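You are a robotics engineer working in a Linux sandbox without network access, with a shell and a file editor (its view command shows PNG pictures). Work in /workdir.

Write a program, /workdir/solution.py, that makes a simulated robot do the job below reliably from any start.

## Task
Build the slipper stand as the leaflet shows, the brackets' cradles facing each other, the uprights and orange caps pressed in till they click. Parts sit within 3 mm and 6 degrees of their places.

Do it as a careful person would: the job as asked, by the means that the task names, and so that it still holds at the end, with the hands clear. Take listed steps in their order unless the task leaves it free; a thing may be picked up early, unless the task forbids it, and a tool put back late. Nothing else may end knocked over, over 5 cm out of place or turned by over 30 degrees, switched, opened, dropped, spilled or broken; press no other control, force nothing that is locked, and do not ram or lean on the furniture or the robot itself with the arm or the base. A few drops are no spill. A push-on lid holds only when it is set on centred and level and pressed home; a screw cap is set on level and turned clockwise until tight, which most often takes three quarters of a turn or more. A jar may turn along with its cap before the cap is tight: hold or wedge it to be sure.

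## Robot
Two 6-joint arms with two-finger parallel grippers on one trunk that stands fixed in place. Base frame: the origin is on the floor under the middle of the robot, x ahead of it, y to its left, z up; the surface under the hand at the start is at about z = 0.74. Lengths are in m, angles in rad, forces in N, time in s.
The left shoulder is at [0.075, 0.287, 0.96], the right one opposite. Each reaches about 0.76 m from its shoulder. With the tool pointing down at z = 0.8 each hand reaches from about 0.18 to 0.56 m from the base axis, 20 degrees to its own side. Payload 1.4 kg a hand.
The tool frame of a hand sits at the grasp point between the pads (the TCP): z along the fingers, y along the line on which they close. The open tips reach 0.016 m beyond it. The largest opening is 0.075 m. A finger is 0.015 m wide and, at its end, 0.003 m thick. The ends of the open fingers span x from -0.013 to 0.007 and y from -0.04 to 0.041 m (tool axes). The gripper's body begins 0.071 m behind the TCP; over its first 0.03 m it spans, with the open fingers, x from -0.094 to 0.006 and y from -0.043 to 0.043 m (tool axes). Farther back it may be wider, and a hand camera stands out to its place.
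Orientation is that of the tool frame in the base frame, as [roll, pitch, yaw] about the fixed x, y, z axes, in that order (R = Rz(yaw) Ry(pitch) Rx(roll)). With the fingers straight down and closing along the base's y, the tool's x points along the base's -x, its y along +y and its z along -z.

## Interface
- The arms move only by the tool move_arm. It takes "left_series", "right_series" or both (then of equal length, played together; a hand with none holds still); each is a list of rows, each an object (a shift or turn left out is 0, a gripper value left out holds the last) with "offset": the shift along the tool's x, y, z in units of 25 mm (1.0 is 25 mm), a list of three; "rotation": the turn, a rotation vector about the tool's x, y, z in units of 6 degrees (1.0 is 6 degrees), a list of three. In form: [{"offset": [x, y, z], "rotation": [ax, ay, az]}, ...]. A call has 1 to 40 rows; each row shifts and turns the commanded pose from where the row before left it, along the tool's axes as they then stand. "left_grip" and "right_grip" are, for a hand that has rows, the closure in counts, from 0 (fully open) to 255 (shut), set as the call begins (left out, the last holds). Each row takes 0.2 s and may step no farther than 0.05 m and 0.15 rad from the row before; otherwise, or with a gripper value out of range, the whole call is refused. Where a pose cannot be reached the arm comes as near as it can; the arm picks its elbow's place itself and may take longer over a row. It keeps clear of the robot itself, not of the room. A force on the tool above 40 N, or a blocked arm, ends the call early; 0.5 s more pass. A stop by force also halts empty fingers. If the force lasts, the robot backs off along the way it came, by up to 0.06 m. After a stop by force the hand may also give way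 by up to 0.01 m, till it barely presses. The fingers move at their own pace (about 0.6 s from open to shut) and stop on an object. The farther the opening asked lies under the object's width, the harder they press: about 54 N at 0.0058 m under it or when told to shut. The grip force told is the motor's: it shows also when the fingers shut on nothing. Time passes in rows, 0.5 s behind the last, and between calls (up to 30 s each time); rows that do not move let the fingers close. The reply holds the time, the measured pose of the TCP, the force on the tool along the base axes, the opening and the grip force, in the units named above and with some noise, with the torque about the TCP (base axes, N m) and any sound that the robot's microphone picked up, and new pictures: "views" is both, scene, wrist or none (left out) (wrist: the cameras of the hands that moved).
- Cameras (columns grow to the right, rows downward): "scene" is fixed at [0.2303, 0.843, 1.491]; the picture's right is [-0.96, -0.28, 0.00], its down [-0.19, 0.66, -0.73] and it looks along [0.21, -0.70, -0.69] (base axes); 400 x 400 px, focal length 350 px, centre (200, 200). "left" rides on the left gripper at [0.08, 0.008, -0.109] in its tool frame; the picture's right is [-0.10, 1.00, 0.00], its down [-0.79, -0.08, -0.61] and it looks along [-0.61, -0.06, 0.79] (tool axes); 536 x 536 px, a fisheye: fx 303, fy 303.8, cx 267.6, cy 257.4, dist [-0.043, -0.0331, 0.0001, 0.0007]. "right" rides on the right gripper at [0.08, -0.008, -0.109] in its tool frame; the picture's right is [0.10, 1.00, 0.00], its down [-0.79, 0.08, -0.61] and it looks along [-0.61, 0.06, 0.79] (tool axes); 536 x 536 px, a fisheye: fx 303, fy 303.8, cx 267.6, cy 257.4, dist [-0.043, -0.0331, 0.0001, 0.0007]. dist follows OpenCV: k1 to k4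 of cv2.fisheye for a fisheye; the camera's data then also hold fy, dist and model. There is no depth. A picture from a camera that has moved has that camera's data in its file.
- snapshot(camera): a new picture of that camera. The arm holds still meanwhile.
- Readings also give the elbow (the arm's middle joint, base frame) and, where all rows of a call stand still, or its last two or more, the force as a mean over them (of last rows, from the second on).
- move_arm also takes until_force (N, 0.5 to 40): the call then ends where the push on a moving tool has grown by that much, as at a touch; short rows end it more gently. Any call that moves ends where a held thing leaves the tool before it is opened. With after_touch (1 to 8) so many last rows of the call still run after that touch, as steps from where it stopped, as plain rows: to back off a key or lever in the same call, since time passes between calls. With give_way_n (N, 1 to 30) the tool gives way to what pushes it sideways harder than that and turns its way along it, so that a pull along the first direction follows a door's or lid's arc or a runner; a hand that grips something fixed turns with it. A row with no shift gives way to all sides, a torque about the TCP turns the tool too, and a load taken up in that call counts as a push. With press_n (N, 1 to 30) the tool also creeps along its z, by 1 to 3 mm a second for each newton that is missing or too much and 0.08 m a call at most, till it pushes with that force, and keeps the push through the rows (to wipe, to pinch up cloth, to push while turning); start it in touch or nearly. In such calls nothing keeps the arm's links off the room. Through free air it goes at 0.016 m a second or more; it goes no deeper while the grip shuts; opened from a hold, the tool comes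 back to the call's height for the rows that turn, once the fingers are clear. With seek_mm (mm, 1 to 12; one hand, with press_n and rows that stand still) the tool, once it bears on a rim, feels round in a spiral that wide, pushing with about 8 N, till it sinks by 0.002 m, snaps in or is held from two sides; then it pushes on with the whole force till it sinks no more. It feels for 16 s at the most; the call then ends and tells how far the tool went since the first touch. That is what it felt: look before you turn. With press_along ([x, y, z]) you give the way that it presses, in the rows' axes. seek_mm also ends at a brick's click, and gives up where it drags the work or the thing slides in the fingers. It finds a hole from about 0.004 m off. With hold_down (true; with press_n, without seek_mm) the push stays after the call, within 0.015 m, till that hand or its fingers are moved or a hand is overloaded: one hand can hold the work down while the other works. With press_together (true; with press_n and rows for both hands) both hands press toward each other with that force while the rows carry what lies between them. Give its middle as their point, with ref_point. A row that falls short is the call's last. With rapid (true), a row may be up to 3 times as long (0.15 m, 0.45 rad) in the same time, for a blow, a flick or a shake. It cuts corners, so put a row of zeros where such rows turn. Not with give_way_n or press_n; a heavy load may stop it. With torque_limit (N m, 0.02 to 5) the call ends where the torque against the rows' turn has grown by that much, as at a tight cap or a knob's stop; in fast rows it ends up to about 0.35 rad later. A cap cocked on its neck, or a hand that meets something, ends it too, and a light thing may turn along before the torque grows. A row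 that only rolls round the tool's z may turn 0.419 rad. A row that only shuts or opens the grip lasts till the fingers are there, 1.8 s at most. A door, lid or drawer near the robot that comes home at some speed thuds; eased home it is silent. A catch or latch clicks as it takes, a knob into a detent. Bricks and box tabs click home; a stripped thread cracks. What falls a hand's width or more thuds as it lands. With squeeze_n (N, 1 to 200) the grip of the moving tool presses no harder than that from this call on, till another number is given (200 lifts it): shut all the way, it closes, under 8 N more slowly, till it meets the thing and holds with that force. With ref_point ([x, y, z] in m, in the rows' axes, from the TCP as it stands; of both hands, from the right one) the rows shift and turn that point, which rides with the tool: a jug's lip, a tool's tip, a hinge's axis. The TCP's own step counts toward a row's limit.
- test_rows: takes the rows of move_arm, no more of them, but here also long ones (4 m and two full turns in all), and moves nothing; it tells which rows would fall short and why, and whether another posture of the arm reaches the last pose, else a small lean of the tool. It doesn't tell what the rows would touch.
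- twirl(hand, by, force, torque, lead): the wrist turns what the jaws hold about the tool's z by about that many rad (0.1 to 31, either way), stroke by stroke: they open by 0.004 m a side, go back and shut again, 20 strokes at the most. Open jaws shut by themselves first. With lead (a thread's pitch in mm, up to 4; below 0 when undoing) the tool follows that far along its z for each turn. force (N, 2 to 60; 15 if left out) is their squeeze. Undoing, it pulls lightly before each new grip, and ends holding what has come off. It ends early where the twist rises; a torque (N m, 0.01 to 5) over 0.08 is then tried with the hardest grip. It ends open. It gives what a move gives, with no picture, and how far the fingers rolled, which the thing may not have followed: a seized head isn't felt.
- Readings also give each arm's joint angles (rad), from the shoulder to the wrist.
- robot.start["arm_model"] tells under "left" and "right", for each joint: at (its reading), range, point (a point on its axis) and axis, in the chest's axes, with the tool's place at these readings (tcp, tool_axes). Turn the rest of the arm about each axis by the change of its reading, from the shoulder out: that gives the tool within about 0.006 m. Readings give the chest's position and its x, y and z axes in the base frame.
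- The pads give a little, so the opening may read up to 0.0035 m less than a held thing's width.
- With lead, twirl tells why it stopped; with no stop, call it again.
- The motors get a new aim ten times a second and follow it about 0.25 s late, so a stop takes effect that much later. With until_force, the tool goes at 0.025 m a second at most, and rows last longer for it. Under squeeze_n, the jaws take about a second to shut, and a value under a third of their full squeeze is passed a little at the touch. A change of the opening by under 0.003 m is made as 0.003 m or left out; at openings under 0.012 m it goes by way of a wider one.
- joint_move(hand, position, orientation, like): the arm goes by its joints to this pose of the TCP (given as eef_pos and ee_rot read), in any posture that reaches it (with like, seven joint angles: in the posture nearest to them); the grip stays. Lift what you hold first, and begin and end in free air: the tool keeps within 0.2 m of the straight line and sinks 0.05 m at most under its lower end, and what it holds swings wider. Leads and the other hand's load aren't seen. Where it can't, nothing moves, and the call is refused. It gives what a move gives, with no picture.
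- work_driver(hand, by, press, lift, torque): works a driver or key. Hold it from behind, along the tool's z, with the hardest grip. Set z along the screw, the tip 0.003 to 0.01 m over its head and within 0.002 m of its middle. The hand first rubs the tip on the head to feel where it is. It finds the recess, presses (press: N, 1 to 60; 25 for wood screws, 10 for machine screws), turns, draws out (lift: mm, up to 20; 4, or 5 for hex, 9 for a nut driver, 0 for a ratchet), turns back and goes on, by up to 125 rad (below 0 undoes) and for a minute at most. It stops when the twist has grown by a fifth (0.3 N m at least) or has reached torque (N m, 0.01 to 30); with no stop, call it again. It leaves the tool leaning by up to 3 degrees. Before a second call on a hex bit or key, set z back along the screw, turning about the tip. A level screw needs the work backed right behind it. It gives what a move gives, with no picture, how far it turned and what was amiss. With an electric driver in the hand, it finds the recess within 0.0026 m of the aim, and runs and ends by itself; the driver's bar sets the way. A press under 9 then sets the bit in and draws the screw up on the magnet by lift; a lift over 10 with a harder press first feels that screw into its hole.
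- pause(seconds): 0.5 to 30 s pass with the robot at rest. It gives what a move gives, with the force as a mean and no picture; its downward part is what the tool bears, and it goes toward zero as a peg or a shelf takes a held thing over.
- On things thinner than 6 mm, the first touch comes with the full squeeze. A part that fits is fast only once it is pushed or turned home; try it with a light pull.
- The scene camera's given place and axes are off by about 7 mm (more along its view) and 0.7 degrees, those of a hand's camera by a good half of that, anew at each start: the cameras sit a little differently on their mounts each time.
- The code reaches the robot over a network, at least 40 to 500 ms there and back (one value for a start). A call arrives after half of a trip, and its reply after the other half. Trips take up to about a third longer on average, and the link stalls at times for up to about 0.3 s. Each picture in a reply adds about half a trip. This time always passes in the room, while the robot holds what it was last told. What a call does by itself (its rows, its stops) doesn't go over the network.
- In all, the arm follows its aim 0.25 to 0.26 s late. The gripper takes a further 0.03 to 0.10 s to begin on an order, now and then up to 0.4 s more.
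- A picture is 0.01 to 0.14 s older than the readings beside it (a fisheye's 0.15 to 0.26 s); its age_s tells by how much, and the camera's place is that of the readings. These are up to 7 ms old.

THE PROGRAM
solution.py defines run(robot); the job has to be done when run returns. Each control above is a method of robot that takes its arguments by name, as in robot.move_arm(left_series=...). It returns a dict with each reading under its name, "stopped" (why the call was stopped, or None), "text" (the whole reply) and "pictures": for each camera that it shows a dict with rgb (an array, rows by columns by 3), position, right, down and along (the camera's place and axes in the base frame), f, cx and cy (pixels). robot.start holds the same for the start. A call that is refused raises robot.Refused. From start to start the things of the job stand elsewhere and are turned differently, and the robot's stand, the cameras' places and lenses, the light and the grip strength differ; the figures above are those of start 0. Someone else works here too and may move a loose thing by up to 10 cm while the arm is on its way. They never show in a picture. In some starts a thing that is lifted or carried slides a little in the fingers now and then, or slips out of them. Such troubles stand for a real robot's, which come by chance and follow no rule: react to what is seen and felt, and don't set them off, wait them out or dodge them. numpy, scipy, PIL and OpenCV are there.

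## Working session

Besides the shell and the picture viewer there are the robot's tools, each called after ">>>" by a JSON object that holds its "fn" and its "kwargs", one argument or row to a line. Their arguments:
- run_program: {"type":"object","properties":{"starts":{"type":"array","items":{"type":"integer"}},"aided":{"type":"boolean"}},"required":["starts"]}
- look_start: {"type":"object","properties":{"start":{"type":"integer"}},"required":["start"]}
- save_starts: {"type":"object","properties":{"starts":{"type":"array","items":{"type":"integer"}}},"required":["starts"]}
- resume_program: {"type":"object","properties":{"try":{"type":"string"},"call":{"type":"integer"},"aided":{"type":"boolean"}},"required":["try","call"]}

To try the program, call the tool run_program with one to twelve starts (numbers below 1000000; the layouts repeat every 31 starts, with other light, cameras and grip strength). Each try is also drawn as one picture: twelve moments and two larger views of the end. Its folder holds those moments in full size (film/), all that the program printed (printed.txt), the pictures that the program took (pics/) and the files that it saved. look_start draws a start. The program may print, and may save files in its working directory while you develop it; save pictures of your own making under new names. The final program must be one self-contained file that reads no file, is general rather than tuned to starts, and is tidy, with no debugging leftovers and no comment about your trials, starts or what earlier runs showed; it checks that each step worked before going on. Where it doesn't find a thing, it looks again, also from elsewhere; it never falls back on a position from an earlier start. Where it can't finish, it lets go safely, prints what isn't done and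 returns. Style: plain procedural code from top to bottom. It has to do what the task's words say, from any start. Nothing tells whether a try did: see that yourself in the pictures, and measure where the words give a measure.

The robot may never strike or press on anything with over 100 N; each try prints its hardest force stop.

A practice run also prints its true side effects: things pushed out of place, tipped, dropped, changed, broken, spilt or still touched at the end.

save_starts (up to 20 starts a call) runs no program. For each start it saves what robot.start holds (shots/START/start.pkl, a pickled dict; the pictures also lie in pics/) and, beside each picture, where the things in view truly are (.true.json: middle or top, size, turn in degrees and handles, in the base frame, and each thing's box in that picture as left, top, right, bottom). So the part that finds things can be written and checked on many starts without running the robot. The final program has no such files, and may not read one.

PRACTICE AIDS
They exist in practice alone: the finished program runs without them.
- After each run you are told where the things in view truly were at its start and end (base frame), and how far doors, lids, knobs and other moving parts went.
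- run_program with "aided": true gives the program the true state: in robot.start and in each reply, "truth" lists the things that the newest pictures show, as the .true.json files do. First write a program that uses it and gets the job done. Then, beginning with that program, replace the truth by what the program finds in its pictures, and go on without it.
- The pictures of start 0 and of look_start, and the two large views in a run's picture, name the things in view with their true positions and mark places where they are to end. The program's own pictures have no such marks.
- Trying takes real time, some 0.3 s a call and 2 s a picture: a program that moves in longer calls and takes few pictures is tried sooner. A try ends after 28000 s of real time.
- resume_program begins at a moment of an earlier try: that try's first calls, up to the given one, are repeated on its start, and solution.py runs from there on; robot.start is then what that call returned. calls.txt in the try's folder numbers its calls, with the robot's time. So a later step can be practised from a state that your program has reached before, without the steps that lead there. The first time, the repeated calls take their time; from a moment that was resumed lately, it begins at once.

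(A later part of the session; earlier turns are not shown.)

```bash
cd /workdir && cat src/5_look.py src/6_plan.py
```

```text
# ---------------------------------------------------------------- looking

def scene_picture(reply):
    """The scene camera's view, and its likeness picture without the arms."""
    view = new_view(reply['pictures']['scene'])
    hidden = np.zeros(view['rgb'].shape[:2], np.uint8)
    for arm in ARMS.values():
        F = frames(arm, arm['q'])
        line = [F[1][:3, 3], F[2][:3, 3], F[3][:3, 3], F[4][:3, 3], F[6][:3, 3] - 0.03 * F[6][:3, 2]]
        for point in carry(inv(view['camera']), np.vstack([np.linspace(a, b, 8) for a, b in zip(line, line[1:])])):
            if point[2] > 0.1:
                radius = int(0.065 * view['focal'][0] / point[2])
                cv2.circle(hidden, project(view, point).astype(int).tolist(), radius, 1, -1)
    return view, likeness(view, hidden > 0)


def find_board(view, image):
    """The board's pose in the base frame, from the scene camera, and how well it agrees with the picture."""
    best = np.array([0.45, 0.06, 0])
    for step, counts, blur in ((0.02, (9, 12, 3), 3), (0.005, (4, 4, 4), 1.5)):
        eye = carry(inv(pose((best[0], best[1], 0.752), Z * best[2])), [view['camera'][:3, 3]])[0]
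        ways = unit(grid(np.arange(-0.2, 0.22, 0.018), np.arange(-0.48, 0.5, 0.018), [0]) - eye)
        depth, stuff, _ = cast([(BOARD, np.eye(4)), (SHAPES['bottom'], pose(STAND_X * X))], eye, ways)
        tries = best + grid(*(np.arange(-n, n + 1) for n in counts)) * (step, step, 3 * step)
        boards = pose(tries * (1, 1, 0) + 0.752 * Z, tries * Z)
        pixels = project(view, carry(inv(view['camera']) @ boards, eye + np.minimum(depth, 1.5)[:, None] * ways))
        scores = agreement(cv2.GaussianBlur(image, (0, 0), blur), pixels, stuff)
        best = tries[scores.argmax()]
    return boards[scores.argmax()], scores.max()


def new_part(kind, T=None):
    """A part has a pose (None while it is lost) or an arm that holds it. What stands on the bottom rides with it.
    A fresh part has been made sure of; a firm one sits in a holder and serves as a landmark."""
    PARTS.append(dict(kind=kind, number=len(PARTS) + 1, pose=T, arm=None, hold=None, rides=kind == 'bottom',
                      done=kind == 'bottom', fresh=T is not None, firm=T is not None, clicked=False, seen=(0, 0),
                      last=np.array([0, -0.33, 0]), searches=0, stops=[]))


def place_of(part):
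    return part['pose'] if part['arm'] is None else tool_of(part['arm']) @ part['hold']


def hand_bodies(arm):
    T = tool_of(arm)
    return [(FINGERS[side], T @ pose(Y * side * arm['width'] / 2)) for side in (-1, 1)] + [(PALM, T)]


def known_bodies():
    """The board and the parts by their numbers; lost ones have no shape."""
    return [(BOARD, np.eye(4))] + [([], np.eye(4)) if p['pose'] is None else (SHAPES[p['kind']], place_of(p))
                                   for p in PARTS]


def measure_mount(arm, view):
    """Learns from the outlines of the fingers how the camera sits on the hand."""
    def mount(errors):
        return twist(errors[..., 12:18])

    view['camera'], doubt = camera_of(arm, arm['q']), doubt_of(arm, mount, arm['doubt'])
    reaches = (20, 14, 10, 6, 4, 3) if doubt[2, 2] > 0.002 ** 2 else (6, 4, 3)
    twists, after, _, found = fit([view], hand_bodies(arm), [0, 1], [([0, 1, 2], view['camera'], doubt)], reaches)
    if found.sum() > 60:
        learn(arm, mount, untwist(inv(twist(twists[0]))), doubt, after)
        arm['mount_checks'] += 1


def rough_match(view, bodies, own, doubt):
    """The twist of the bodies about the camera with which the picture's dark and wooden areas agree best."""
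    pixels = grid(np.arange(4, 536, 7.), np.arange(4, 536, 7.))
    ways, camera = rays(view, pixels), view['camera']
    hidden = (cast(own, camera[:3, 3], ways @ camera[:3, :3].T)[1] > 0) | ~in_picture(view, pixels)
    hidden = cv2.dilate(hidden.reshape(76, 76).T.astype(np.uint8), np.ones((3, 3), np.uint8))
    image = likeness(view, cv2.resize(hidden, view['rgb'].shape[1::-1], interpolation=cv2.INTER_NEAREST) > 0)
    best, scatter = np.zeros(6), doubt
    for blur in (6, 4, 2.5, 1.5):
        eye, blurred = camera @ inv(twist(best)), cv2.GaussianBlur(image, (0, 0), blur)
        ways = rays(view, RANDOM.uniform(0, 536, (2500, 2))) @ eye[:3, :3].T
        depth, stuff, _ = cast(bodies, eye[:3, 3], ways)
        points, stuff = carry(inv(camera), eye[:3, 3] + depth[:, None] * ways)[stuff > 0], stuff[stuff > 0]
        for _ in range(3):
            tries = RANDOM.multivariate_normal(best, scatter, 120)
            scores = agreement(blurred, project(view, carry(twist(tries), points)), stuff)
            elite = tries[np.argsort(scores - 0.001 * (tries @ inv(doubt) * tries).sum(1))[-20:]]
            best, scatter = elite.mean(0), 0.3 * scatter + 1.1 * np.cov(elite.T)
    return best


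def leeway(part):
    """The pivot and the covariance of the small moves that a part may have made."""
    if part['arm'] is not None:
        return tool_of(part['arm']), spread((1.5, 1, 1.5), (0.7, 2, 0.7))
    T = part['pose']
    if part['kind'] == 'bottom':
        return T, spread((1.5, 1.5, 0.01), (0.003, 0.003, 0.5))
    if part['kind'] == 'tube' and T[2, 2] > 0.9:
        return pose(T[:3, 3] - 0.065 * T[:3, 2]), spread(1, (1.5, 1.5, 0.01))
    return pose(T[:3, 3]), spread(2, 1.5) if part['rides'] else spread((3, 3, 0.5), (0.5, 0.5, 2))


def tried(part, T, pivot, doubt, views, reaches):
    """Fits a part to the views from a pose. Returns a score, the new pose, and the outline points expected and found."""
    bodies, number = known_bodies(), part['number']
    bodies[number] = SHAPES[part['kind']], T
    twists, _, count, found = fit(views, bodies, [number], [([number], pivot, doubt)], reaches)
    T = shifted(pivot, twists[0]) @ T
    corners = carry(T, np.vstack([s['corners'] for s in SHAPES[part['kind']]]))
    sunk = -clearance(np.pad(corners, ((0, 0), (0, 1)))[None], [(BOARD[:1] + ROOM[:1], np.eye(4))])[0][0]
    return found[number] - (0.55 + 100 * max(sunk - 0.002, 0)) * count[number], T, (count[number], found[number])


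def refit(part, view):
    """Seeks a part that is badly seen in ever wider circles round where it should be."""
    (pivot, doubt), T = leeway(part), place_of(part)
    if part['arm'] is not None:
        doubt = spread((1.5, 0.3, 1.5), (0.2, 2.5, 0.2))
    best = tried(part, T, pivot, doubt, [view], (2.5,))
    for scale in np.repeat([2, 4, 8], [3, 8, 14 * (part['arm'] is not None)]):
        if best[2][1] > 0.8 * best[2][0]:
            break
        start = shifted(pivot, scale * RANDOM.multivariate_normal(np.zeros(6), doubt)) @ T
        score, *rest = tried(part, start, pivot, 4 * doubt, [view], (12, 8, 5, 3, 2.5))
        best = max(best, (score - 1 - 0.5 * scale, *rest), key=first)
    part['seen'] = best[2]
    if not is_missing(part):
        part.update({'pose': best[1]} if part['arm'] is None else {'hold': inv(tool_of(part['arm'])) @ best[1]})


def is_missing(part):
    count, found = part['seen']
    return count > 12 and found < 0.5 * count


def locate(arm, view, watched=()):
    """Finds where the camera truly is, and with it the stand, the watched parts and what the hand holds.

    Till the picture agrees well with what is known, it searches ever wider."""
    def camera(errors):
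        return camera_of(arm, arm['q'], errors)

    view['camera'], view['hand'], bodies = camera(arm['errors']), hand_bodies(arm), known_bodies()
    world = [0] + [p['number'] for p in PARTS if p['arm'] is None]
    known = [0] + [p['number'] for p in PARTS if p['firm']]
    watched = [p for p in PARTS if p['arm'] is arm or any(p is w for w in watched) and p['pose'] is not None]
    groups = [([p['number'] for p in PARTS if p['rides']], *leeway(PARTS[0]))]
    groups += [([p['number']], *leeway(p)) for p in watched]
    use = sorted(set(known + [p['number'] for p in watched]))
    new, best = not arm['located'], (0,)
    for scale, enough in ((1, 0.9), (3, 0.78), (4, 0.72), (5, 0.7), (10, 0))[2 * new:]:
        widened = arm['doubt'] + (scale - 1) ** 2 / 250 * FIRST_DOUBT * (np.arange(24) < 12)
        doubt, rough = doubt_of(arm, camera, widened), np.zeros(6)
        if scale > 3:
            own = [b for k, b in enumerate(bodies) if k not in world] + view['hand']
            rough = rough_match(view, [bodies[k] for k in world], own, doubt)
        turn = shifted(view['camera'], rough)
        moved = [(s, turn @ T if k in world else T) for k, (s, T) in enumerate(bodies)]
        pivots = [(members, turn @ pivot if members[0] in world else pivot, c * (scale ** 2 if members[0] == 1 else 1))
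                  for members, pivot, c in groups]
        twists, after, count, found = fit([view], moved, use, [(world, view['camera'], doubt)] + pivots,
                                          (16, 12, 9, 7, 5, 3, 2.5)[0 if scale in (3, 5) else 3:])
        share = found[known].sum() / max(count[known].sum(), 80)
        if share > best[0] + 0.01 * scale:
            best = share, widened, twist(twists[0]) @ twist(rough), doubt, after, twists[1:], count, found
        if best[0] > enough:
            break
    view['share'] = best[0]
    if best[0] < (0.68 if new else 0.55):
        return False
    _, arm['doubt'], move, doubt, after, twists, count, found = best
    learn(arm, camera, untwist(inv(move)), doubt, after)
    view['camera'], view['hand'], arm['located'] = camera(arm['errors']), hand_bodies(arm), True
    for (members, pivot, _), six in list(zip(groups, twists))[::-1]:
        for part in (PARTS[k - 1] for k in members):
            part['seen'] = count[part['number']], found[part['number']]
            if found[members].sum() > 0.45 * count[members].sum():
                key, move = ('pose', shifted(pivot, six)) if part['arm'] is None else ('hold', twist(six))
                part[key] = move @ part[key]
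    return True


def look(arm, *watched):
    view = new_view(arm['robot'].snapshot(camera=arm['hand'])['pictures'][arm['hand']])
    arm['q'] = joints(arm, view['camera'] @ inv(arm['mount']))
    arm['doubt'] = arm['doubt'] + np.diag(np.pad(BACKLASH, (18, 0)) ** 2 / 4)
    if arm['held'] is None and arm['mount_checks'] < 3 and arm['width'] < 0.04:
        measure_mount(arm, view)
    view['sure'] = locate(arm, view, watched)
    return view


# ---------------------------------------------------------------- room to move

def beads(a, b, radius, spacing):
    """Balls (x, y, z, radius) along a line."""
    points = np.linspace(a, b, int(np.ceil(norm(np.subtract(b, a)) / spacing)) + 1)
    return np.c_[points, np.broadcast_to(radius, len(points))]


def finger_balls():
    rows = []
    for z in (0.013, 0.008, 0.002, -0.005, -0.013, -0.023, -0.034, -0.046, -0.058):
        x0, x1, inner, outer = (np.interp(-z, -FINGER[:, 0], column) for column in FINGER.T[1:])
        thick, thin = (outer - inner) / 2, (min(outer, 0.006) - inner) / 2
        row = beads((x1 - thick, inner + thick, z), (x0 + thin, inner + thin, z), 0, 0.005 + 0.7 * thick)
        row[:, 3] = np.linspace(thick, thin, len(row)) * 1.15
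        rows.append(row)
    return np.vstack(rows + [beads((-0.082, 0.011, -0.068), (-0.005, 0.011, -0.068), 0.014, 0.016)])


FINGER_BALLS = finger_balls()
LINK_BALLS = {2: beads((-0.06, 0, 0.08), (-0.06, 0, 0.245), 0.046, 0.04),
              3: np.array([(-0.058, 0, 0.074, 0.046)]),
              6: np.vstack([np.c_[grid(np.linspace(-0.08, -0.008, 5), np.linspace(-0.034, 0.034, 5), [-0.082]),
                                  np.full(25, 0.02)],
                            beads((-0.044, 0, -0.115), (-0.044, 0, -0.19), 0.036, 0.025),
                            beads((-0.005, 0, -0.122), (0.06, 0, -0.12), 0.012, 0.014), [(0.088, 0, -0.119, 0.026)]])}
PART_BALLS = {'tube': beads(-0.0685 * Z, 0.0685 * Z, 0.007, 0.01),
              'rod': beads(-0.147 * Z, 0.147 * Z, 0.0065, 0.012),
              'cap': np.array([(0, 0, 0, 0.012), (0, 0, -0.011, 0.005)]),
              'bracket': np.vstack([beads((-0.095, 0, z), (0.095, 0, z), 0.013, 0.016) for z in (0.01, 0.028)])}
LEAFLET = solid([(x, y, z) for x, z in ((0.21, TABLE_TOP), (0.34, 0.26), (0.45, TABLE_TOP)) for y in (-0.2, 0.3)], 0)
ROOM = [box((-1, 1), (-1, 1), (-0.1, TABLE_TOP), 0), LEAFLET, box((-0.05, 0.5), (0.45, 0.9), (TABLE_TOP, 0.09), 0)]
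TRUNK = [box((-0.18, 0.178), (-0.44, 0.44), (0.83, 0.9), 0), cylinder(0.05, 0.9, 1.6, 0),
         cylinder(0.065, 0.9, 1.0, 0, pose((0.065, 0.3, 0))), cylinder(0.065, 0.9, 1.0, 0, pose((0.065, -0.3, 0)))]


def moved_balls(T, balls):
    centres = carry(T, balls[:, :3])
    return np.concatenate([centres, np.broadcast_to(balls[:, 3:], centres.shape[:-1] + (1,))], -1)


def hand_balls(opening):
    one = FINGER_BALLS + (0, opening / 2, 0, 0)
    return np.vstack([one, one * (1, -1, 1, 1), LINK_BALLS[6]])


def arm_balls(arm, q, opening, load=None):
    """Balls that fill the forearm, the hand and what it holds."""
    F, hand = true_frames(arm, q), hand_balls(opening)
    if load is not None:
        hand = np.vstack([hand, moved_balls(load['hold'], PART_BALLS[load['kind']])])
    return np.concatenate([moved_balls(F[6], hand)] + [moved_balls(F[k], LINK_BALLS[k]) for k in (2, 3)], -2)


def obstacles(arm, but=None):
    parts = [(SHAPES[p['kind']], p['pose']) for p in PARTS if p['pose'] is not None and p['arm'] is None and p is not but]
    return [(BOARD[:1] + BOARD[2:] + ROOM, np.eye(4)), (TRUNK, base_of(arm))] + parts


def clearance(balls, bodies, horizon=0.02):
    """For each set of balls, its least gap to the bodies and a measure of how hemmed in it is."""
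    flat = balls.reshape(-1, 4).astype(np.float32)
    low, high = (np.ascontiguousarray((flat[:, :3] + side * (flat[:, 3:] + horizon)).T) for side in (-1, 1))
    least, crowding = np.full(balls[..., 0, 0].size, horizon), np.zeros(balls[..., 0, 0].size)
    for shape, T in bodies:
        for s in (s for s in shape if s['stuff'] != HOLE):
            corners = carry(T, s['corners']).astype(np.float32)
            a, b = corners.min(0), corners.max(0)
            near = np.flatnonzero((low[2] < b[2]) & (low[1] < b[1]) & (high[1] > a[1]))
            near = near[(low[0, near] < b[0]) & (high[0, near] > a[0]) & (high[2, near] > a[2])]
            if len(near):
                planes = (s['planes'] @ inv(T)).astype(np.float32)
                gap = np.full(len(least), horizon, np.float32)
                np.minimum.at(gap, near // balls.shape[-2],
                              (planes[:, :3] @ flat[near, :3].T + planes[:, 3:]).max(0) - flat[near, 3])
                least = np.minimum(least, gap)
                crowding += np.exp(-np.maximum(gap, 0) / 0.004) - np.exp(-horizon / 0.004)
    return least.reshape(balls.shape[:-2]), crowding.reshape(balls.shape[:-2])


def strain(arm, q):
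    """How awkward joint angles are; infinite out of range, with a straight elbow or the wrist over the base."""
    low, high = np.maximum(arm['limits'][:, 0], (-1.7, -0.9, 0.42, -9, -1.3, -9)), arm['limits'][:, 1]
    room = np.minimum(q - low, np.minimum(high, (1.7, 9, 2.85, 9, 1.3, 9)) - q)
    wrist = 0.264 * np.sin(q[..., 1]) + 0.252 * np.sin(q[..., 1] + q[..., 2] - 0.24) + 0.074 * np.sin(q[..., 1:4].sum(-1))
    cost = 2 * np.exp(-np.maximum(room, 0) / 0.12).sum(-1) + 0.4 * q[..., 4] ** 2 + 0.15 * q[..., 5] ** 2
    return np.where((room.min(-1) > 0.07) & (wrist > 0.08), cost + np.exp((0.08 - wrist) / 0.03), np.inf)


def route(arm, goal, opening):
    """Rows of joint angles that lead to the goal with room to spare, or None."""
    start, bodies = arm['q'], obstacles(arm)
    lifts = np.array([(0, -1, 0, 0, 0, 0), (0, 0, -1, 1, 0, 0), (0, -1, 0.6, 0.4, 0, 0), (0, 0, 0, -1, 0, 0)])
    best = (-np.inf, None)
    for size in (0.08, 0.16, 0.25, 0.35, 0.45, 0.55, 0.65, 0.75):
        vias = np.array([start, goal]) + size * (RANDOM.random((14, 2, 4)) * (1, 1, 1, 0.5) @ lifts
                                                 + RANDOM.normal(0, 0.15, (14, 2, 6)))
        vias[::2] += RANDOM.uniform(0, 0.4, (7, 2, 1)) * np.array([goal - start, start - goal])
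        vias = np.clip(vias, arm['limits'][:, 0] + 0.08, arm['limits'][:, 1] - 0.08)
        vias[..., 2] = np.maximum(vias[..., 2], 0.45)
        paths = []
        for corners in [[start, goal]] * (best[1] is None) + [[start, *via, goal] for via in vias]:
            counts = (np.abs(np.diff(corners, axis=0)) * (12, 11, 10, 7, 6, 6)).sum(1) * 1.5
            paths.append(np.vstack([start, eased(corners, counts)]))
        paths.sort(key=len)
        balls = arm_balls(arm, np.vstack(paths), opening, arm['held'])
        cuts = np.cumsum([len(p) for p in paths])[:-1]
        for path, gap, tips in zip(paths, np.split(clearance(balls, bodies, 0.03)[0], cuts),
                                   np.split(balls[:, 0, :3], cuts)):
            wanted = np.min([gap[end] - 0.002 + 0.2 * norm(tips - tips[end], axis=1) for end in (0, -1)], 0)
            spare = (gap - np.minimum(wanted, 0.025)).min()
            if spare > best[0] and gap.min() > min(0.003, gap[0] - 0.001):
                best = (spare, np.vstack([path[2:-1:2], path[-1:]]))
            if best[0] >= 0:
                return best[1]
    return best[1]


def travel(arm, goal, opening=None):
    """Takes the tool to a pose, round whatever is in the way. The other arm gets out of the way first."""
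    for other in ARMS.values():
        if other is not arm and not other['parked']:
            park(other)
    path = route(arm, joints_for(arm, goal), max(arm['width'], opening or 0))
    return path is not None and follow(arm, path, opening)


def park(arm):
    side = 1 if arm['hand'] == 'left' else -1
    path = route(arm, np.array([side * 0.45, -0.3, 1.75, 1.2, 0, 0]), arm['width'])
    arm['parked'] = path is not None and follow(arm, path)


def aimed(yaw, pitch):
    """The tool's turn for fingers that point down, tilted forward by pitch, the camera on the near side."""
    return spin(Z, yaw) @ spin(Y, np.pi - pitch)


def viewpoint(arm, point, distance, variety=0):
    """The cost and pose of the tool with which its camera best sees a point; variety is a random share of the cost."""
    turns, sight = aimed(*(grid(np.arange(-120, 121, 10), np.arange(-30, 61, 10)) * DEG).T), unit(Z - 0.25 * X)
    tools = pose(point) @ turns @ pose(-arm['mount'][:3, 3] - distance * sight)
    q = joints_for(arm, tools)
    cost = strain(arm, q) + 6 * (1 + tools[:, 2, :3] @ sight) + variety * RANDOM.random(len(q))
    cost[clearance(arm_balls(arm, q, arm['width'], arm['held']), obstacles(arm), 0.03)[0] < 0.02] = np.inf
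    return cost.min(), tools[cost.argmin()]


# ---------------------------------------------------------------- grasps

def round_grasps(places, depth, step):
    """Grasps of a round part by the place on its axis and the slant (first index) and the side (second)."""
    holds = grid(places, np.arange(-180, 180, step) * DEG)
    return (pose(holds[:, None, :1] * Z) @ aimed(np.arange(0, 360, 10) * DEG, holds[:, 1:]) @ pose(-depth * Z))


def bracket_grasps():
    """Across the width from above, across the height from either side, and, to roll it, by a cradle or a sleeve."""
    x, slant, side = grid(np.linspace(-0.05, 0.05, 5), np.arange(-60, 61, 10) * DEG, (0, np.pi)).T
    grasps = [pose(np.outer(x, X) + (0, -0.002, 0.014)) @ aimed(side, slant) @ pose(-0.005 * Z)]
    grasps += [pose(np.outer(x, X) + 0.0175 * Z) @ spin(X, roll) @ aimed(side, slant) @ pose(-0.008 * Z)
               for roll in (-np.pi / 2, np.pi / 2)]
    for xs, y, z in ((CRADLES[1:3], -0.0075, 0.029), ((-HALF_DEPTH, HALF_DEPTH), 0, 0.04)):
        x, slant, side = grid(xs, np.arange(-130, 131, 10) * DEG, (-np.pi / 2, np.pi / 2)).T
        grasps += [pose(np.outer(x, X) + (0, y, z)) @ aimed(side, slant) @ pose(-0.011 * Z)]
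    return np.concatenate(grasps)[:, None]


GRASPS = {'tube': round_grasps(np.linspace(-0.06, 0.06, 9), 0.003, 10),
          'rod': round_grasps(np.linspace(-0.1, -0.04, 4), 0.004, 10),
          'cap': round_grasps([0.002, -0.003], 0.01, 10),
          'bracket': bracket_grasps()}


def thickness(kind, hold):
    """A part's width between the fingers; hold is its pose in the tool's frame."""
    if kind == 'bracket':
        return hold[..., 1, :3] ** 2 @ (0.022, 0.0215, 0.027)
    return {'tube': 0.013, 'rod': 0.012, 'cap': 0.0236}[kind]


def raised(T, height):
    return pose(height * Z) @ T


def backed(T, distance):
    """A tool pose drawn back, between straight up and along the fingers."""
    return pose(distance * unit(Z - T[..., :3, 2])) @ T


def grasp_costs(arm, part, seat, grasps):
    """For each way of holding it, the cost of the best grasp of the part in a seat, and that grasp."""
    kind, T = part['kind'], seat_pose(seat)
    tools, cost = T @ grasps, np.full(grasps.shape[:2], np.inf)
    tip = carry(inv(grasps[:, 0]), [TIPS[kind]])
    in_sight = unit(carry(inv(arm['mount']), tip))[..., 2] > np.cos((47 if seat['depth'] else 75) * DEG)
    good = in_sight & (tools[..., 2, 2] < 0.2)
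    if kind == 'bracket' and seat['depth']:
        good &= np.abs(grasps[..., 2, 1]) + np.abs(grasps[..., 0, 1]) < 0.5
    if good.any():
        cost[good] = (1.5 * (1 + tools[good][:, 2, 2]) ** 2 + 2 * np.exp(4 * tools[good][:, 2, :3] @ arm['mount'][:3, 2])
                      + strain(arm, joints_for(arm, tools[good])))
    cost += 12 * norm(tip, axis=-1)
    opening = np.min(thickness(kind, inv(grasps))) + 0.016
    bodies = obstacles(arm, part) + [(SHAPES[kind], T)]
    for way, weight in ((raised(tools, 0.04), 0), (backed(tools, 0.05), 1), (tools, 2),
                        (backed(tools, 0.022), 1)):
        good = np.isfinite(cost)
        if good.any():
            q = joints_for(arm, way[good])
            cost[good] += 0.2 * strain(arm, q)
            if weight:
                gap, crowding = clearance(arm_balls(arm, q, opening), bodies)
                cost[good] += np.where(gap > 0.0012, weight * crowding, np.inf)
    return cost.min(1), grasps[np.arange(len(grasps)), cost.argmin(1)]


# ---------------------------------------------------------------- seats

SPOTS = RANDOM.uniform((-0.15, -0.42, -np.pi), (0.1, 0.2, np.pi), (3, 3000, 3))


def new_seat(T, depth=0, rides=False):
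    """A place for a part, which goes in by depth from above. One that rides is given in the bottom's frame."""
    return dict(pose=T, depth=depth, rides=rides, final=False)


def seat_pose(seat):
    return PARTS[0]['pose'] @ seat['pose'] if seat['rides'] else seat['pose']


def final_seats(kind):
    """The places of a kind of part in the stand, in the order of work: left before right, far before near."""
    corners = grid([HALF_WIDTH, -HALF_WIDTH], [HALF_DEPTH, -HALF_DEPTH])[:, ::-1]
    places = {'tube': [pose((x, y, SOCKET_TOP - DEPTHS['tube'] + 0.075)) for x, y in corners],
              'bracket': [pose((0, -HALF_WIDTH, BRACKET_Z), np.pi * Z), pose((0, HALF_WIDTH, BRACKET_Z))],
              'rod': [pose((x, 0, BRACKET_Z + 0.0217), X * np.pi / 2) for x in CRADLES],
              'cap': [pose((x, y, BRACKET_Z + 0.0452)) for x, y in corners]}
    return [new_seat(T, DEPTHS[kind], True) for T in places[kind]]


def sits_in(part, seat, height):
    """Whether a part is in a seat, with both its ends less than height above their places."""
    if part['pose'] is None or part['arm'] is not None:
        return False
    ends, places = (carry(T, ENDS[part['kind']]) for T in (part['pose'], seat_pose(seat)))
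    ways = [ends, ends[::-1]] if part['kind'] == 'rod' else [ends]
    return any((np.abs(way - places) < (0.008, 0.008, height)).all() for way in ways)


def half_way_seats(part):
    """Free seats in which a part can be left, to be taken anew or by the other hand."""
    kind = part['kind']
    seats = [] if kind == 'rod' else final_seats(kind)
    if kind == 'bracket':
        seats += [new_seat(s['pose'] @ spin(Z, np.pi), s['depth'], True) for s in seats]
    others = [p['pose'][:3, 3] for p in PARTS if p is not part and p['pose'] is not None]
    seats = [s for s in seats if norm(others - seat_pose(s)[:3, 3], axis=1).min() > 0.02]
    as_it_lies = max(RESTS[kind], key=lambda rest: rest[2, :3] @ place_of(part)[2, :3])
    rests = {'tube': [], 'rod': [], 'bracket': RESTS[kind][:1], 'cap': RESTS[kind][:2]}[kind]
    for rest, spots in zip(rests + [as_it_lies] * (kind != 'tube'), SPOTS):
        places = pose(spots * (1, 1, 0), spots * Z) @ rest
        balls = moved_balls(places, PART_BALLS[kind])
        bodies = obstacles(ARMS['left'], part)[1:] + [(BOARD[2:], np.eye(4))]
        gap = clearance(np.concatenate([balls, balls + (0, 0, 0.02, 0)], 1), bodies)[0]
        free = (np.abs(balls[..., :2]) < (0.16, 0.43)).all((1, 2)) & (gap > (0.018 if kind == 'cap' else 0.01))
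        for stop in part['stops']:
            free &= norm(places[:, :3, 3] - stop, axis=1) > 0.005
        seats += [new_seat(T) for T in places[free][:40 if kind == 'cap' else 70]]
    return seats


def next_move(part, goal, half_way):
    """The first of the moves that take a part to its goal most easily, straight or by the half-way seats."""
    turns = [np.eye(4), spin(X, np.pi)] if part['kind'] == 'rod' else [np.eye(4)]
    seats = [new_seat(part['pose'] @ turn) for turn in turns]
    seats += [dict(goal, pose=goal['pose'] @ turn, final=True) for turn in turns] + half_way
    table = [[grasp_costs(arm, part, seat, GRASPS[part['kind']]) for arm in ARMS.values()] for seat in seats]
    costs = np.array([[cost for cost, _ in row] for row in table], np.float32).reshape(len(seats), -1)
    steps = np.array([(row + costs).min(1) for row in costs]) + [5 + 100 * seat['depth'] for seat in seats]
    rest = np.array([0 if seat['final'] else np.inf for seat in seats])
    for _ in range(4):
        rest[2 * len(turns):] = (steps + rest).min(1)[2 * len(turns):]
    total = (steps + rest)[:len(turns)]
    a, b = np.unravel_index(total.argmin(), total.shape)
    hand, hold = divmod((costs[a] + costs[b]).argmin(), len(GRASPS[part['kind']]))
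    grasp, there = table[a][hand][1][hold], table[b][hand][1][hold]
    return dict(cost=total.min(), part=part, arm=list(ARMS.values())[hand], grasp=turns[a] @ grasp,
                seat=dict(seats[b], pose=seats[b]['pose'] @ there @ inv(turns[a] @ grasp)))


def suited(arm, seat):
    """The cost of setting the held part into a seat, and the seat turned to suit the hand."""
    part = arm['held']
    turns = spin(Z, np.arange(0, 1 if part['kind'] == 'bracket' else 360, 5) * DEG)
    cost, grasp = grasp_costs(arm, part, seat, (turns @ inv(part['hold']))[None])
    return cost[0], dict(seat, pose=seat['pose'] @ grasp[0] @ part['hold'])


def best_move(parts, goal):
    """The next move towards filling a seat with one of the parts; its cost is infinite if there is none."""
    moves = sorted((next_move(part, goal, []) for part in parts), key=lambda move: move['cost'])
    best = moves[0]
    for move in sorted(moves, key=lambda move: -move['part']['pose'][2, 2]):
        if best['cost'] > (22 if move is moves[0] else 30):
            best = min(best, next_move(move['part'], goal, half_way_seats(move['part'])), key=lambda m: m['cost'])
    return best
```

```bash
cd /workdir && cat src/7_search.py src/8_handle.py
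```

```text
# ---------------------------------------------------------------- searching

def evidence(view, kind):
    """A picture of how much each pixel looks like a part of this kind that is not accounted for, weighted by,
    and with, a second that is 0 where the view can't tell."""
    camera, pixels = view['camera'], grid(np.arange(1.5, 536, 4), np.arange(1.5, 536, 4))[:, ::-1]
    bodies = known_bodies() + view['hand'] + [([LEAFLET], np.eye(4))]
    stuff = cast(bodies, camera[:3, 3], rays(view, pixels) @ camera[:3, :3].T)[1]
    stuff = (stuff * in_picture(view, pixels)).reshape(134, 134).astype(np.uint8).repeat(4, 0).repeat(4, 1)
    around = cv2.medianBlur(view['rgb'].astype(np.uint8), 51).astype(np.float32)
    light, warm, red = np.subtract(tones(view['rgb']), tones(around))
    alike = {'cap': (ORANGE,), 'bracket': BLACK + (HOLE, METAL)}.get(kind, (METAL, DARK, HOLE))
    hidden = cv2.dilate(np.isin(stuff, alike + (UNKNOWN, HAND)).astype(np.uint8), np.ones((9, 9), np.uint8)) > 0
    if kind == 'cap':
        value = red / 0.1 - 0.3
    elif kind == 'bracket':
        closed = cv2.morphologyEx(cv2.blur(tones(view['rgb'])[0], (3, 3)), cv2.MORPH_CLOSE, np.ones((101, 101)))
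        value = (closed - tones(view['rgb'])[0] - 0.3) / 0.3
    else:
        value = np.select([np.isin(stuff, (WOOD, PEG)), stuff == CLOTH], [-warm / 0.07, light / 0.6], np.abs(light) / 0.2)
    return (np.dstack([np.clip(value, 0, 1), np.ones_like(value)]) * ~hidden[..., None]).astype(np.float32)


def lines(tries):
    """Poses whose x axes are lines, from rows of place, heading and slope."""
    return pose(tries[..., :3], tries[..., 3:4] * Z) @ spin(Y, tries[..., 4])


def support(kind, views, images, tries):
    """How well the views bear out a part along each of the lines: it is seen all along, and not past its ends."""
    half = HALF_LENGTHS[kind]
    points = np.outer(np.r_[np.linspace(-half, half, 13) * 0.85, -half - 0.012, half + 0.012], X)
    total = 0
    for view, image in zip(views, images):
        total = total + sample(image, project(view, carry(inv(view['camera']) @ lines(tries), points)))
    seen = (total[..., 0] + 0.05) / (total[..., 1] + 0.3)
    return seen[:, :-2].mean(1) - 0.12 * seen[:, -2:].sum(1) - 0.1 * tries[:, 4] ** 2 - 10 * (tries[:, 2] - 0.015) ** 2


def candidates(kind, views):
    """The lines along which a part of this kind most likely lies."""
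    images, seeds = [evidence(view, kind) for view in views], []
    for view, image in zip(views, images):
        likely = np.argwhere(cv2.blur(image[..., 0], (5, 5)) > 0.5)[:, ::-1]
        if len(likely):
            eye, ways = view['camera'][:3, 3], rays(view, RANDOM.choice(likely, 2000)) @ view['camera'][:3, :3].T
            seeds += [eye + ways * (RANDOM.uniform(-0.005, 0.045, (2000, 1)) - eye[2]) / np.minimum(ways[:, 2:], -0.1)]
    if not seeds:
        return []
    tries = np.vstack(seeds)
    tries = np.c_[tries, RANDOM.uniform(0, np.pi, len(tries)), np.zeros(len(tries))]
    tries[:, :3] += lines(tries)[:, :3, 0] * RANDOM.uniform(-0.7, 0.7, (len(tries), 1)) * HALF_LENGTHS[kind]
    images = [cv2.GaussianBlur(image, (0, 0), 5) for image in images]
    scores, found = support(kind, views, images, tries), []
    while len(found) < 4 and scores.max() > 0.25:
        best = tries[scores.argmax()]
        scatter = np.diag([0.008, 0.008, 0.008, 0.06, 0.08 * (kind != 'cap')]) ** 2
        for _ in range(10):
            near = RANDOM.multivariate_normal(best, scatter, 150)
            elite = near[np.argsort(support(kind, views, images, near))[-25:]]
            best, scatter = elite.mean(0), 0.4 * scatter + np.cov(elite.T)
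        found.append(lines(best))
        for T in (found[-1], lines(tries[scores.argmax()])):
            scores[(np.abs(carry(inv(T), tries[:, :3])) < (HALF_LENGTHS[kind] + 0.01, 0.02, 1)).all(1)] = 0
    return found


def ways_to_lie(kind, line):
    """The poses that a part may have along a line, each with the covariance of its error."""
    if kind != 'cap':
        middle = pose((0, 0, -0.019 * (kind == 'bracket')))
        rests = RESTS[kind][:1 if kind == 'tube' else 4]
        return [(line @ spin(Z, yaw) @ pose(turn=untwist(rest)[3:]) @ middle, spread((8, 5, 4), (5, 2, 2)))
                for rest in rests for yaw in (0, np.pi)[:1 if kind == 'rod' else 2]]
    depth, stuff, _ = cast(known_bodies(), line[:3, 3] + 0.01 * Z, -Z[None])
    ground = pose(line[:3, 3] + (0.01 - depth[0]) * Z)
    if stuff[0] == HOLE:
        return [(ground @ pose(0.0085 * Z), spread((3, 3, 2), 0.5))]
    return [(ground @ spin(Z, yaw) @ rest, spread((3, 3, 0.5), (0.5, 0.5, 15 * rest[0, 2] + 0.01)))
            for rest in RESTS[kind] for yaw in np.arange(8 if rest[0, 2] > 0.1 else 1) * np.pi / 4]


def identify(part, line, views):
    """The score and the pose of a part near a line that fits the views best. Upside down counts as less likely."""
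    def scored(T, doubt, reaches):
        score, T, _ = tried(part, T, pivot, doubt, views, reaches)
        return score * (0.6 if kind == 'bracket' and T[2, 2] < -0.7 else 1), T

    views = [v for v in views if in_picture(v, project(v, carry(inv(v['camera']), line[None, :3, 3]))[0], -40)]
    kind = part['kind']
    pivot, results = pose(line[:3, 3]) if kind == 'cap' else line, [(0, line, spread(1, 1))]
    for T, doubt in ways_to_lie(kind, line) if views else ():
        best = scored(T, doubt, (8, 4, 3) if kind == 'cap' else (16, 11, 7, 4))
        for six in RANDOM.multivariate_normal(np.zeros(6), 0.5 * doubt, 0 if kind == 'cap' else 5):
            best = max(best, scored(shifted(pivot, six) @ best[1], doubt, (5, 3)), key=first)
        results.append((*best, doubt))
    results = [scored(T, doubt, (4, 3, 2.5)) if score > 0 else (0, T) for score, T, doubt in sorted(results, key=first)[-4:]]
    DEBUG.append(sorted([(six_(T), round(s, 1)) for s, T in results], key=lambda r: -r[1]))
    return max(results, key=first)


def view_of(point, distance, variety=0):
    """A picture of a point, as a list of one or none, by the hand that is better placed for it."""
    for more in (0, 2):
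        ways = [(*viewpoint(arm, point, distance, variety + more), arm) for arm in ARMS.values() if arm['held'] is None]
        cost, T, arm = min(ways, key=lambda way: way[0] + 0.5 * way[2]['parked'])
        if np.isfinite(cost) and travel(arm, T, 0.03):
            view = look(arm)
            if view['sure']:
                return [view]
    return []


def lose(part):
    part.update(last=place_of(part)[:3, 3] * (1, 1, 0), pose=None, arm=None, done=False, rides=False, firm=False,
                searches=0)


def pick_out(views):
    """Finds what it can of the lost parts in the views."""
    for kind in LEAST_SCORE:
        lost = [p for p in PARTS if p['kind'] == kind and p['pose'] is None]
        for part in lost:
            results = []
            for line in candidates(kind, views):
                results.append(identify(part, line, views))
                if results[-1][0] > 3 * LEAST_SCORE[kind]:
                    break
            score, T = max(results, key=first, default=(0, None))
            if score < LEAST_SCORE[kind]:
                break
            part.update(pose=T, fresh=False)


def search(part):
    """Looks for a lost part: round where it last was, then all over the board and the table."""
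    last, views = np.clip(part['last'], (-0.1, -0.4, 0), (0.1, 0.38, 0)), []
    part['searches'] += 1
    points = grid((-0.08, 0.09), np.linspace(-0.42, 0.38, 6), [0])
    for point in [last + 0.05 * Y, last - 0.05 * Y, *points[np.argsort(norm(points - last, axis=1))]]:
        views += view_of(point, 0.28, 1)
        if len(views) > 1:
            pick_out(sorted(views, key=lambda view: norm(view['camera'][:2, 3] - point[:2]))[:3])
        if part['pose'] is not None:
            return True
    return False


def inspect(part):
    """Makes sure from near by how a part lies."""
    kind, T = part['kind'], part['pose']
    middle = carry(T, [0.019 * Z * (kind == 'bracket')])[0]
    long = (T @ inv(RESTS[kind][0]))[:3, 0]
    line = lines(np.r_[middle, np.arctan2(long[1], long[0]), -np.arcsin(long[2])])
    reach = 0.5 * HALF_LENGTHS[kind] * long + 0.02 * RANDOM.normal(size=3) * (1, 1, 0)
    views = [v for side in (-1, 1) for v in view_of(middle + side * reach, 0.17 if kind == 'cap' else 0.22, 1.5)]
    if views:
        part['pose'] = None
        score, found = identify(part, line, views)
        part.update(pose=found if score > LEAST_SCORE[kind] else T, fresh=True, firm=False)
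        if score < LEAST_SCORE[kind]:
            lose(part)
            pick_out(views)


LEAST_SCORE = {'cap': 6, 'bracket': 25, 'rod': 20, 'tube': 12}
DEBUG = []
def six_(T): return np.r_[T[:3, 3] * 1000, T[:3, 2] * 10, T[:3, 1] * 10].round().astype(int).tolist()


# ---------------------------------------------------------------- handling

SLACKS = {kind: np.r_[np.array(place) / 1000, np.array(turn) * DEG] for kind, place, turn in (
    ('tube', (0.5, 0.5, 1.5), (0.8, 0.8, 4)), ('bracket', (0.5, 0.5, 1.5), (1, 0.5, 0.25)),
    ('rod', (1, 0.6, 1.5), (0.4, 4, 0.4)), ('cap', (0.5, 0.5, 1.5), (2, 2, 5)), ('hand', (1, 1, 1), (1.5, 1.5, 2)))}
# How far above its place a part may be and yet be guided by its seat.
ENGAGED = {'tube': 0.012, 'bracket': 0.007, 'rod': 0.005, 'cap': 0.006}
TOPS = {'tube': 0.075 * Z, 'cap': 0.008 * Z}
TOE = np.array([0.0055, 0, 0.0143])


def is_held(arm):
    """Whether the part is still between the fingers; if not, it is lost."""
    part = arm['held']
    if part is not None and arm['width'] < 0.004:
        lose(part)
        arm['held'] = None
    return arm['held'] is not None


def withdraw(arm, opening):
    send(arm, [arm['aim']] * 3, opening)
    return glide(arm, backed(tool_of(arm), 0.05))


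def pick(arm, part, grasp):
    """Takes a part and lifts it; says whether the hand has it."""
    width, origin = float(thickness(part['kind'], inv(grasp))), np.zeros(3)
    part.update(fresh=False, firm=False)
    if not travel(arm, backed(part['pose'] @ grasp, 0.05), width + 0.016):
        return False
    for distance in (0.022, 0.008):
        if not look(arm, part)['sure'] or is_missing(part):
            return False
        glide(arm, backed(part['pose'] @ grasp, distance))
    settle(arm, backed(part['pose'] @ grasp, 0.006), origin, 2 * SLACKS['hand'])
    settle(arm, part['pose'] @ grasp, origin, SLACKS['hand'], 4)
    offset = untwist(inv(tool_of(arm)) @ part['pose'] @ grasp) * (1, 0, 1, 0, 1, 0)
    send(arm, [arm['aim']] * 4, 0)
    if abs(arm['width'] + 0.001 - width) > 0.004:
        withdraw(arm, width + 0.016)
        return False
    part.update(arm=arm, hold=twist(offset) @ inv(grasp), rides=False)
    arm['held'] = part
    glide(arm, raised(tool_of(arm), 0.04), 0.008)
    return is_held(arm)


def lower(arm, goal, tip, slack, depth):
    """Goes down to just past the goal in small steps, till the part is held up. In a hole it lets that guide it."""
    stalls = 0
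    for _ in range(20):
        miss = miss_of(arm, goal, tip)
        if miss[2] > 0.001 or stalls == 2:
            break
        step = miss * np.r_[[depth + miss[2] < 0.002] * 2, 1, 1, 1, 1]
        step[2] = -0.004
        if not nudge(arm, step, tip, slack):
            resync(arm)
            break
        stalls = stalls + 1 if miss_of(arm, goal, tip)[2] < miss[2] + 0.0012 else 0


def push(arm, force, point):
    """Bears down at a point on the tool, by commanding each joint as far on as it will give under that force."""
    give = jacobian(arm, arm['q'], carry(tool_of(arm), [point])[0])[2] * -force / STIFFNESS
    arm['sense'] = np.clip(give / 0.01, -1, 1)
    if not send(arm, np.linspace(arm['aim'], arm['q'] + give + lag_of(arm, arm['sense']), 3)[1:]):
        resync(arm)


def press(arm, point, forces):
    """Presses harder and harder till there is a click or the tool strays, and relaxes; says whether it clicked."""
    start = tool_of(arm)
    for force in forces:
        miss = miss_of(arm, start, point)
        if 'snap' in arm['heard'] or norm(miss[:2]) > 0.008 or miss[2] > 0.03:
            break
        push(arm, force, point)
    push(arm, 0, point)
    return 'snap' in arm['heard']


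def put(arm, part, seat):
    """Takes the held part to a seat and lowers it in; says whether it went in."""
    kind, depth = part['kind'], seat['depth']
    slack = SLACKS[kind] if depth else 2 * SLACKS['hand']

    def goal(height):
        return raised(seat_pose(seat), height) @ inv(part['hold'])

    def tip():
        return carry(part['hold'], [TIPS[kind]])[0]

    arm['heard'] = ''
    for attempt in range(8):
        if norm(miss_of(arm, goal(depth + 0.012), tip())[:3]) > 0.02 or attempt == 0:
            look(arm)
            cost, seat = suited(arm, seat)
            if not travel(arm, goal(depth + 0.02)):
                if is_held(arm):
                    continue
        for height, loose in ((0.008, 2), (0.003, 1))[:2 if depth else 1]:
            if not is_held(arm):
                return False
            look(arm)
            settle(arm, goal(depth + height), tip(), loose * slack)
        lower(arm, goal(0 if seat['final'] or not depth else 0.005), tip(), slack, depth)
        if depth and kind != 'rod' and (seat['final'] or -miss_of(arm, goal(0), tip())[2] > ENGAGED[kind]):
            press(arm, tip(), (5, 9))
        if not depth or not is_held(arm):
            return is_held(arm)
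        look(arm)
        miss = miss_of(arm, goal(0), tip())
        if 'snap' in arm['heard'] or -0.005 < -miss[2] < ENGAGED[kind] and norm(miss[:2]) < 0.005:
            return True
        glide(arm, raised(tool_of(arm), depth + 0.008 + miss[2]), 0.006)
    return False


def let_go(arm, seat):
    """Opens the fingers and draws back. The part then rests as its seat makes it, about where it was held."""
    part, T = arm['held'], seat_pose(seat)
    push(arm, 0, np.zeros(3))
    off = untwist(inv(pose(T[:3, 3])) @ place_of(part) @ inv(T) @ pose(T[:3, 3]))
    if norm(off[:3]) < 0.01 and (off[2] < 0.002 or not seat['depth']):
        off[2:5] = 0
    part.update(pose=shifted(pose(T[:3, 3]), off) @ T, arm=None, rides=seat['rides'], clicked='snap' in arm['heard'])
    part['stops'].append(T[:3, 3])
    arm['held'] = None
    withdraw(arm, arm['width'] + 0.016)


def make_move(move):
    """Takes a part to a seat, or, where it won't go in, sets it down elsewhere; then looks how it sits."""
    arm, part, seat = move['arm'], move['part'], move['seat']
    kind, home = part['kind'], new_seat(part['pose'], DEPTHS[part['kind']] * part['firm'])
    if not pick(arm, part, move['grasp']):
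        return
    if not put(arm, part, seat) and is_held(arm):
        for _, seat in sorted((suited(arm, s) for s in [home] + half_way_seats(part)), key=first)[:3]:
            if put(arm, part, seat) or not is_held(arm):
                break
    if seat['final'] and kind in TOPS and is_held(arm):
        press(arm, carry(part['hold'], [TIPS[kind]])[0], range(10, 23, 3))
    if is_held(arm):
        let_go(arm, seat)
        part['fresh'] = look(arm, part)['sure'] and not is_missing(part)


def press_home(part):
    """Presses a part that stands in its seat down with the tips of the shut fingers, till it clicks."""
    def top():
        return pose(carry(part['pose'], [TOPS[part['kind']]])[0])

    turns, ways = aimed(*(grid(np.arange(-120, 121, 10), np.arange(10, 46, 5)) * DEG).T) @ pose(-TOE), []
    for arm in ARMS.values():
        tools = top() @ turns
        q = joints_for(arm, np.array([tools, raised(tools, 0.03)]))
        cost = strain(arm, q).sum(0) + 30 * (1 + tools[:, 2, 2]) + 20 * q[0, :, 4] ** 2 + 0.5 * arm['parked']
        cost[clearance(arm_balls(arm, q[0], 0), obstacles(arm, part))[0] < 0.003] = np.inf
        ways.append((cost.min(), arm, turns[cost.argmin()]))
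    cost, arm, turn = min(ways, key=first)
    part['fresh'] = False
    if np.isinf(cost) or not travel(arm, raised(top() @ turn, 0.03), 0):
        return
    for height in (0.012, 0.004):
        if not look(arm, part)['sure'] or is_missing(part):
            return
        settle(arm, raised(top() @ turn, height), TOE, SLACKS['hand'] * (1, 1, 2, 2, 2, 2))
    arm['heard'] = ''
    lower(arm, raised(top() @ turn, -0.004), TOE, SLACKS['hand'], 0.006)
    part['clicked'] = press(arm, TOE, range(6, 34, 3))
    glide(arm, raised(tool_of(arm), 0.03))


# ---------------------------------------------------------------- the job

def take_stock(kind):
    """Marks as done the parts of a kind that are home; returns the seats that are still to be filled."""
    seats = []
    for seat in final_seats(kind):
        for part in (p for p in PARTS if p['kind'] == kind and not p['done']):
            if part['clicked'] if kind in TOPS else part['fresh']:
                if sits_in(part, seat, 0.02 if part['clicked'] else 0.004):
                    part.update(done=True, rides=True, firm=kind != 'rod')
                    part['pose'] = seat_pose(seat) if part['firm'] else part['pose']
        if not any(p['kind'] == kind and p['done'] and sits_in(p, seat, 0.02) for p in PARTS):
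            seats.append(seat)
    return seats


def fit_all(kind):
    """Brings all parts of a kind home; says whether that worked."""
    for _ in range(24):
        seats = take_stock(kind)
        if not seats:
            return True
        parts = [p for p in PARTS if p['kind'] == kind and not p['done']]
        known = [p for p in parts if p['pose'] is not None]
        lost = [p for p in parts if p['pose'] is None and p['searches'] < (1 if known else 2)]
        standing = [p for p in known if kind in TOPS and sits_in(p, seats[0], ENGAGED[kind])]
        if lost:
            search(lost[0])
        elif standing:
            press_home(standing[0]) if standing[0]['fresh'] else inspect(standing[0])
        elif known:
            move = best_move(known, seats[0])
            if not move['part']['fresh']:
                inspect(move['part'])
            elif np.isfinite(move['cost']):
                make_move(move)
            else:
                inspect(known[RANDOM.integers(len(known))])
        else:
            break
    return not take_stock(kind)


def get_bearings(robot):
    """Finds the board and the parts, and lets each hand learn where it truly is."""
    for hand in ('left', 'right'):
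        ARMS[hand] = new_arm(robot, hand)
    new_part('bottom', pose(STAND_X * X))
    for x, y in HOLDERS:
        new_part('tube', pose((x, y, 0.075)))
    for y in FORKS:
        new_part('rod', pose((0, y, 0.016), Y * np.pi / 2))
    for kind in ['bracket'] * 2 + ['cap'] * 4:
        new_part(kind)
    board, score = find_board(*scene_picture(robot.start))
    for arm in ARMS.values():
        arm['board'] = board
    for arm in ARMS.values():
        park(arm)
    board, score = max((board, score), find_board(*scene_picture(robot.snapshot(camera='scene'))), key=lambda b: b[1])
    for arm in ARMS.values():
        arm['board'] = board
    for point, distance in (((0, 0.22, 0), 0.33), ((0, 0.33, 0), 0.26), ((-0.08, 0.2, 0), 0.22)):
        view_of(np.array(point), distance)
    pick_out([view for point, distance in (((0, -0.2, 0), 0.33), ((-0.08, -0.36, 0), 0.3), ((0.1, -0.33, 0), 0.3))
              for view in view_of(np.array(point), distance)])
```

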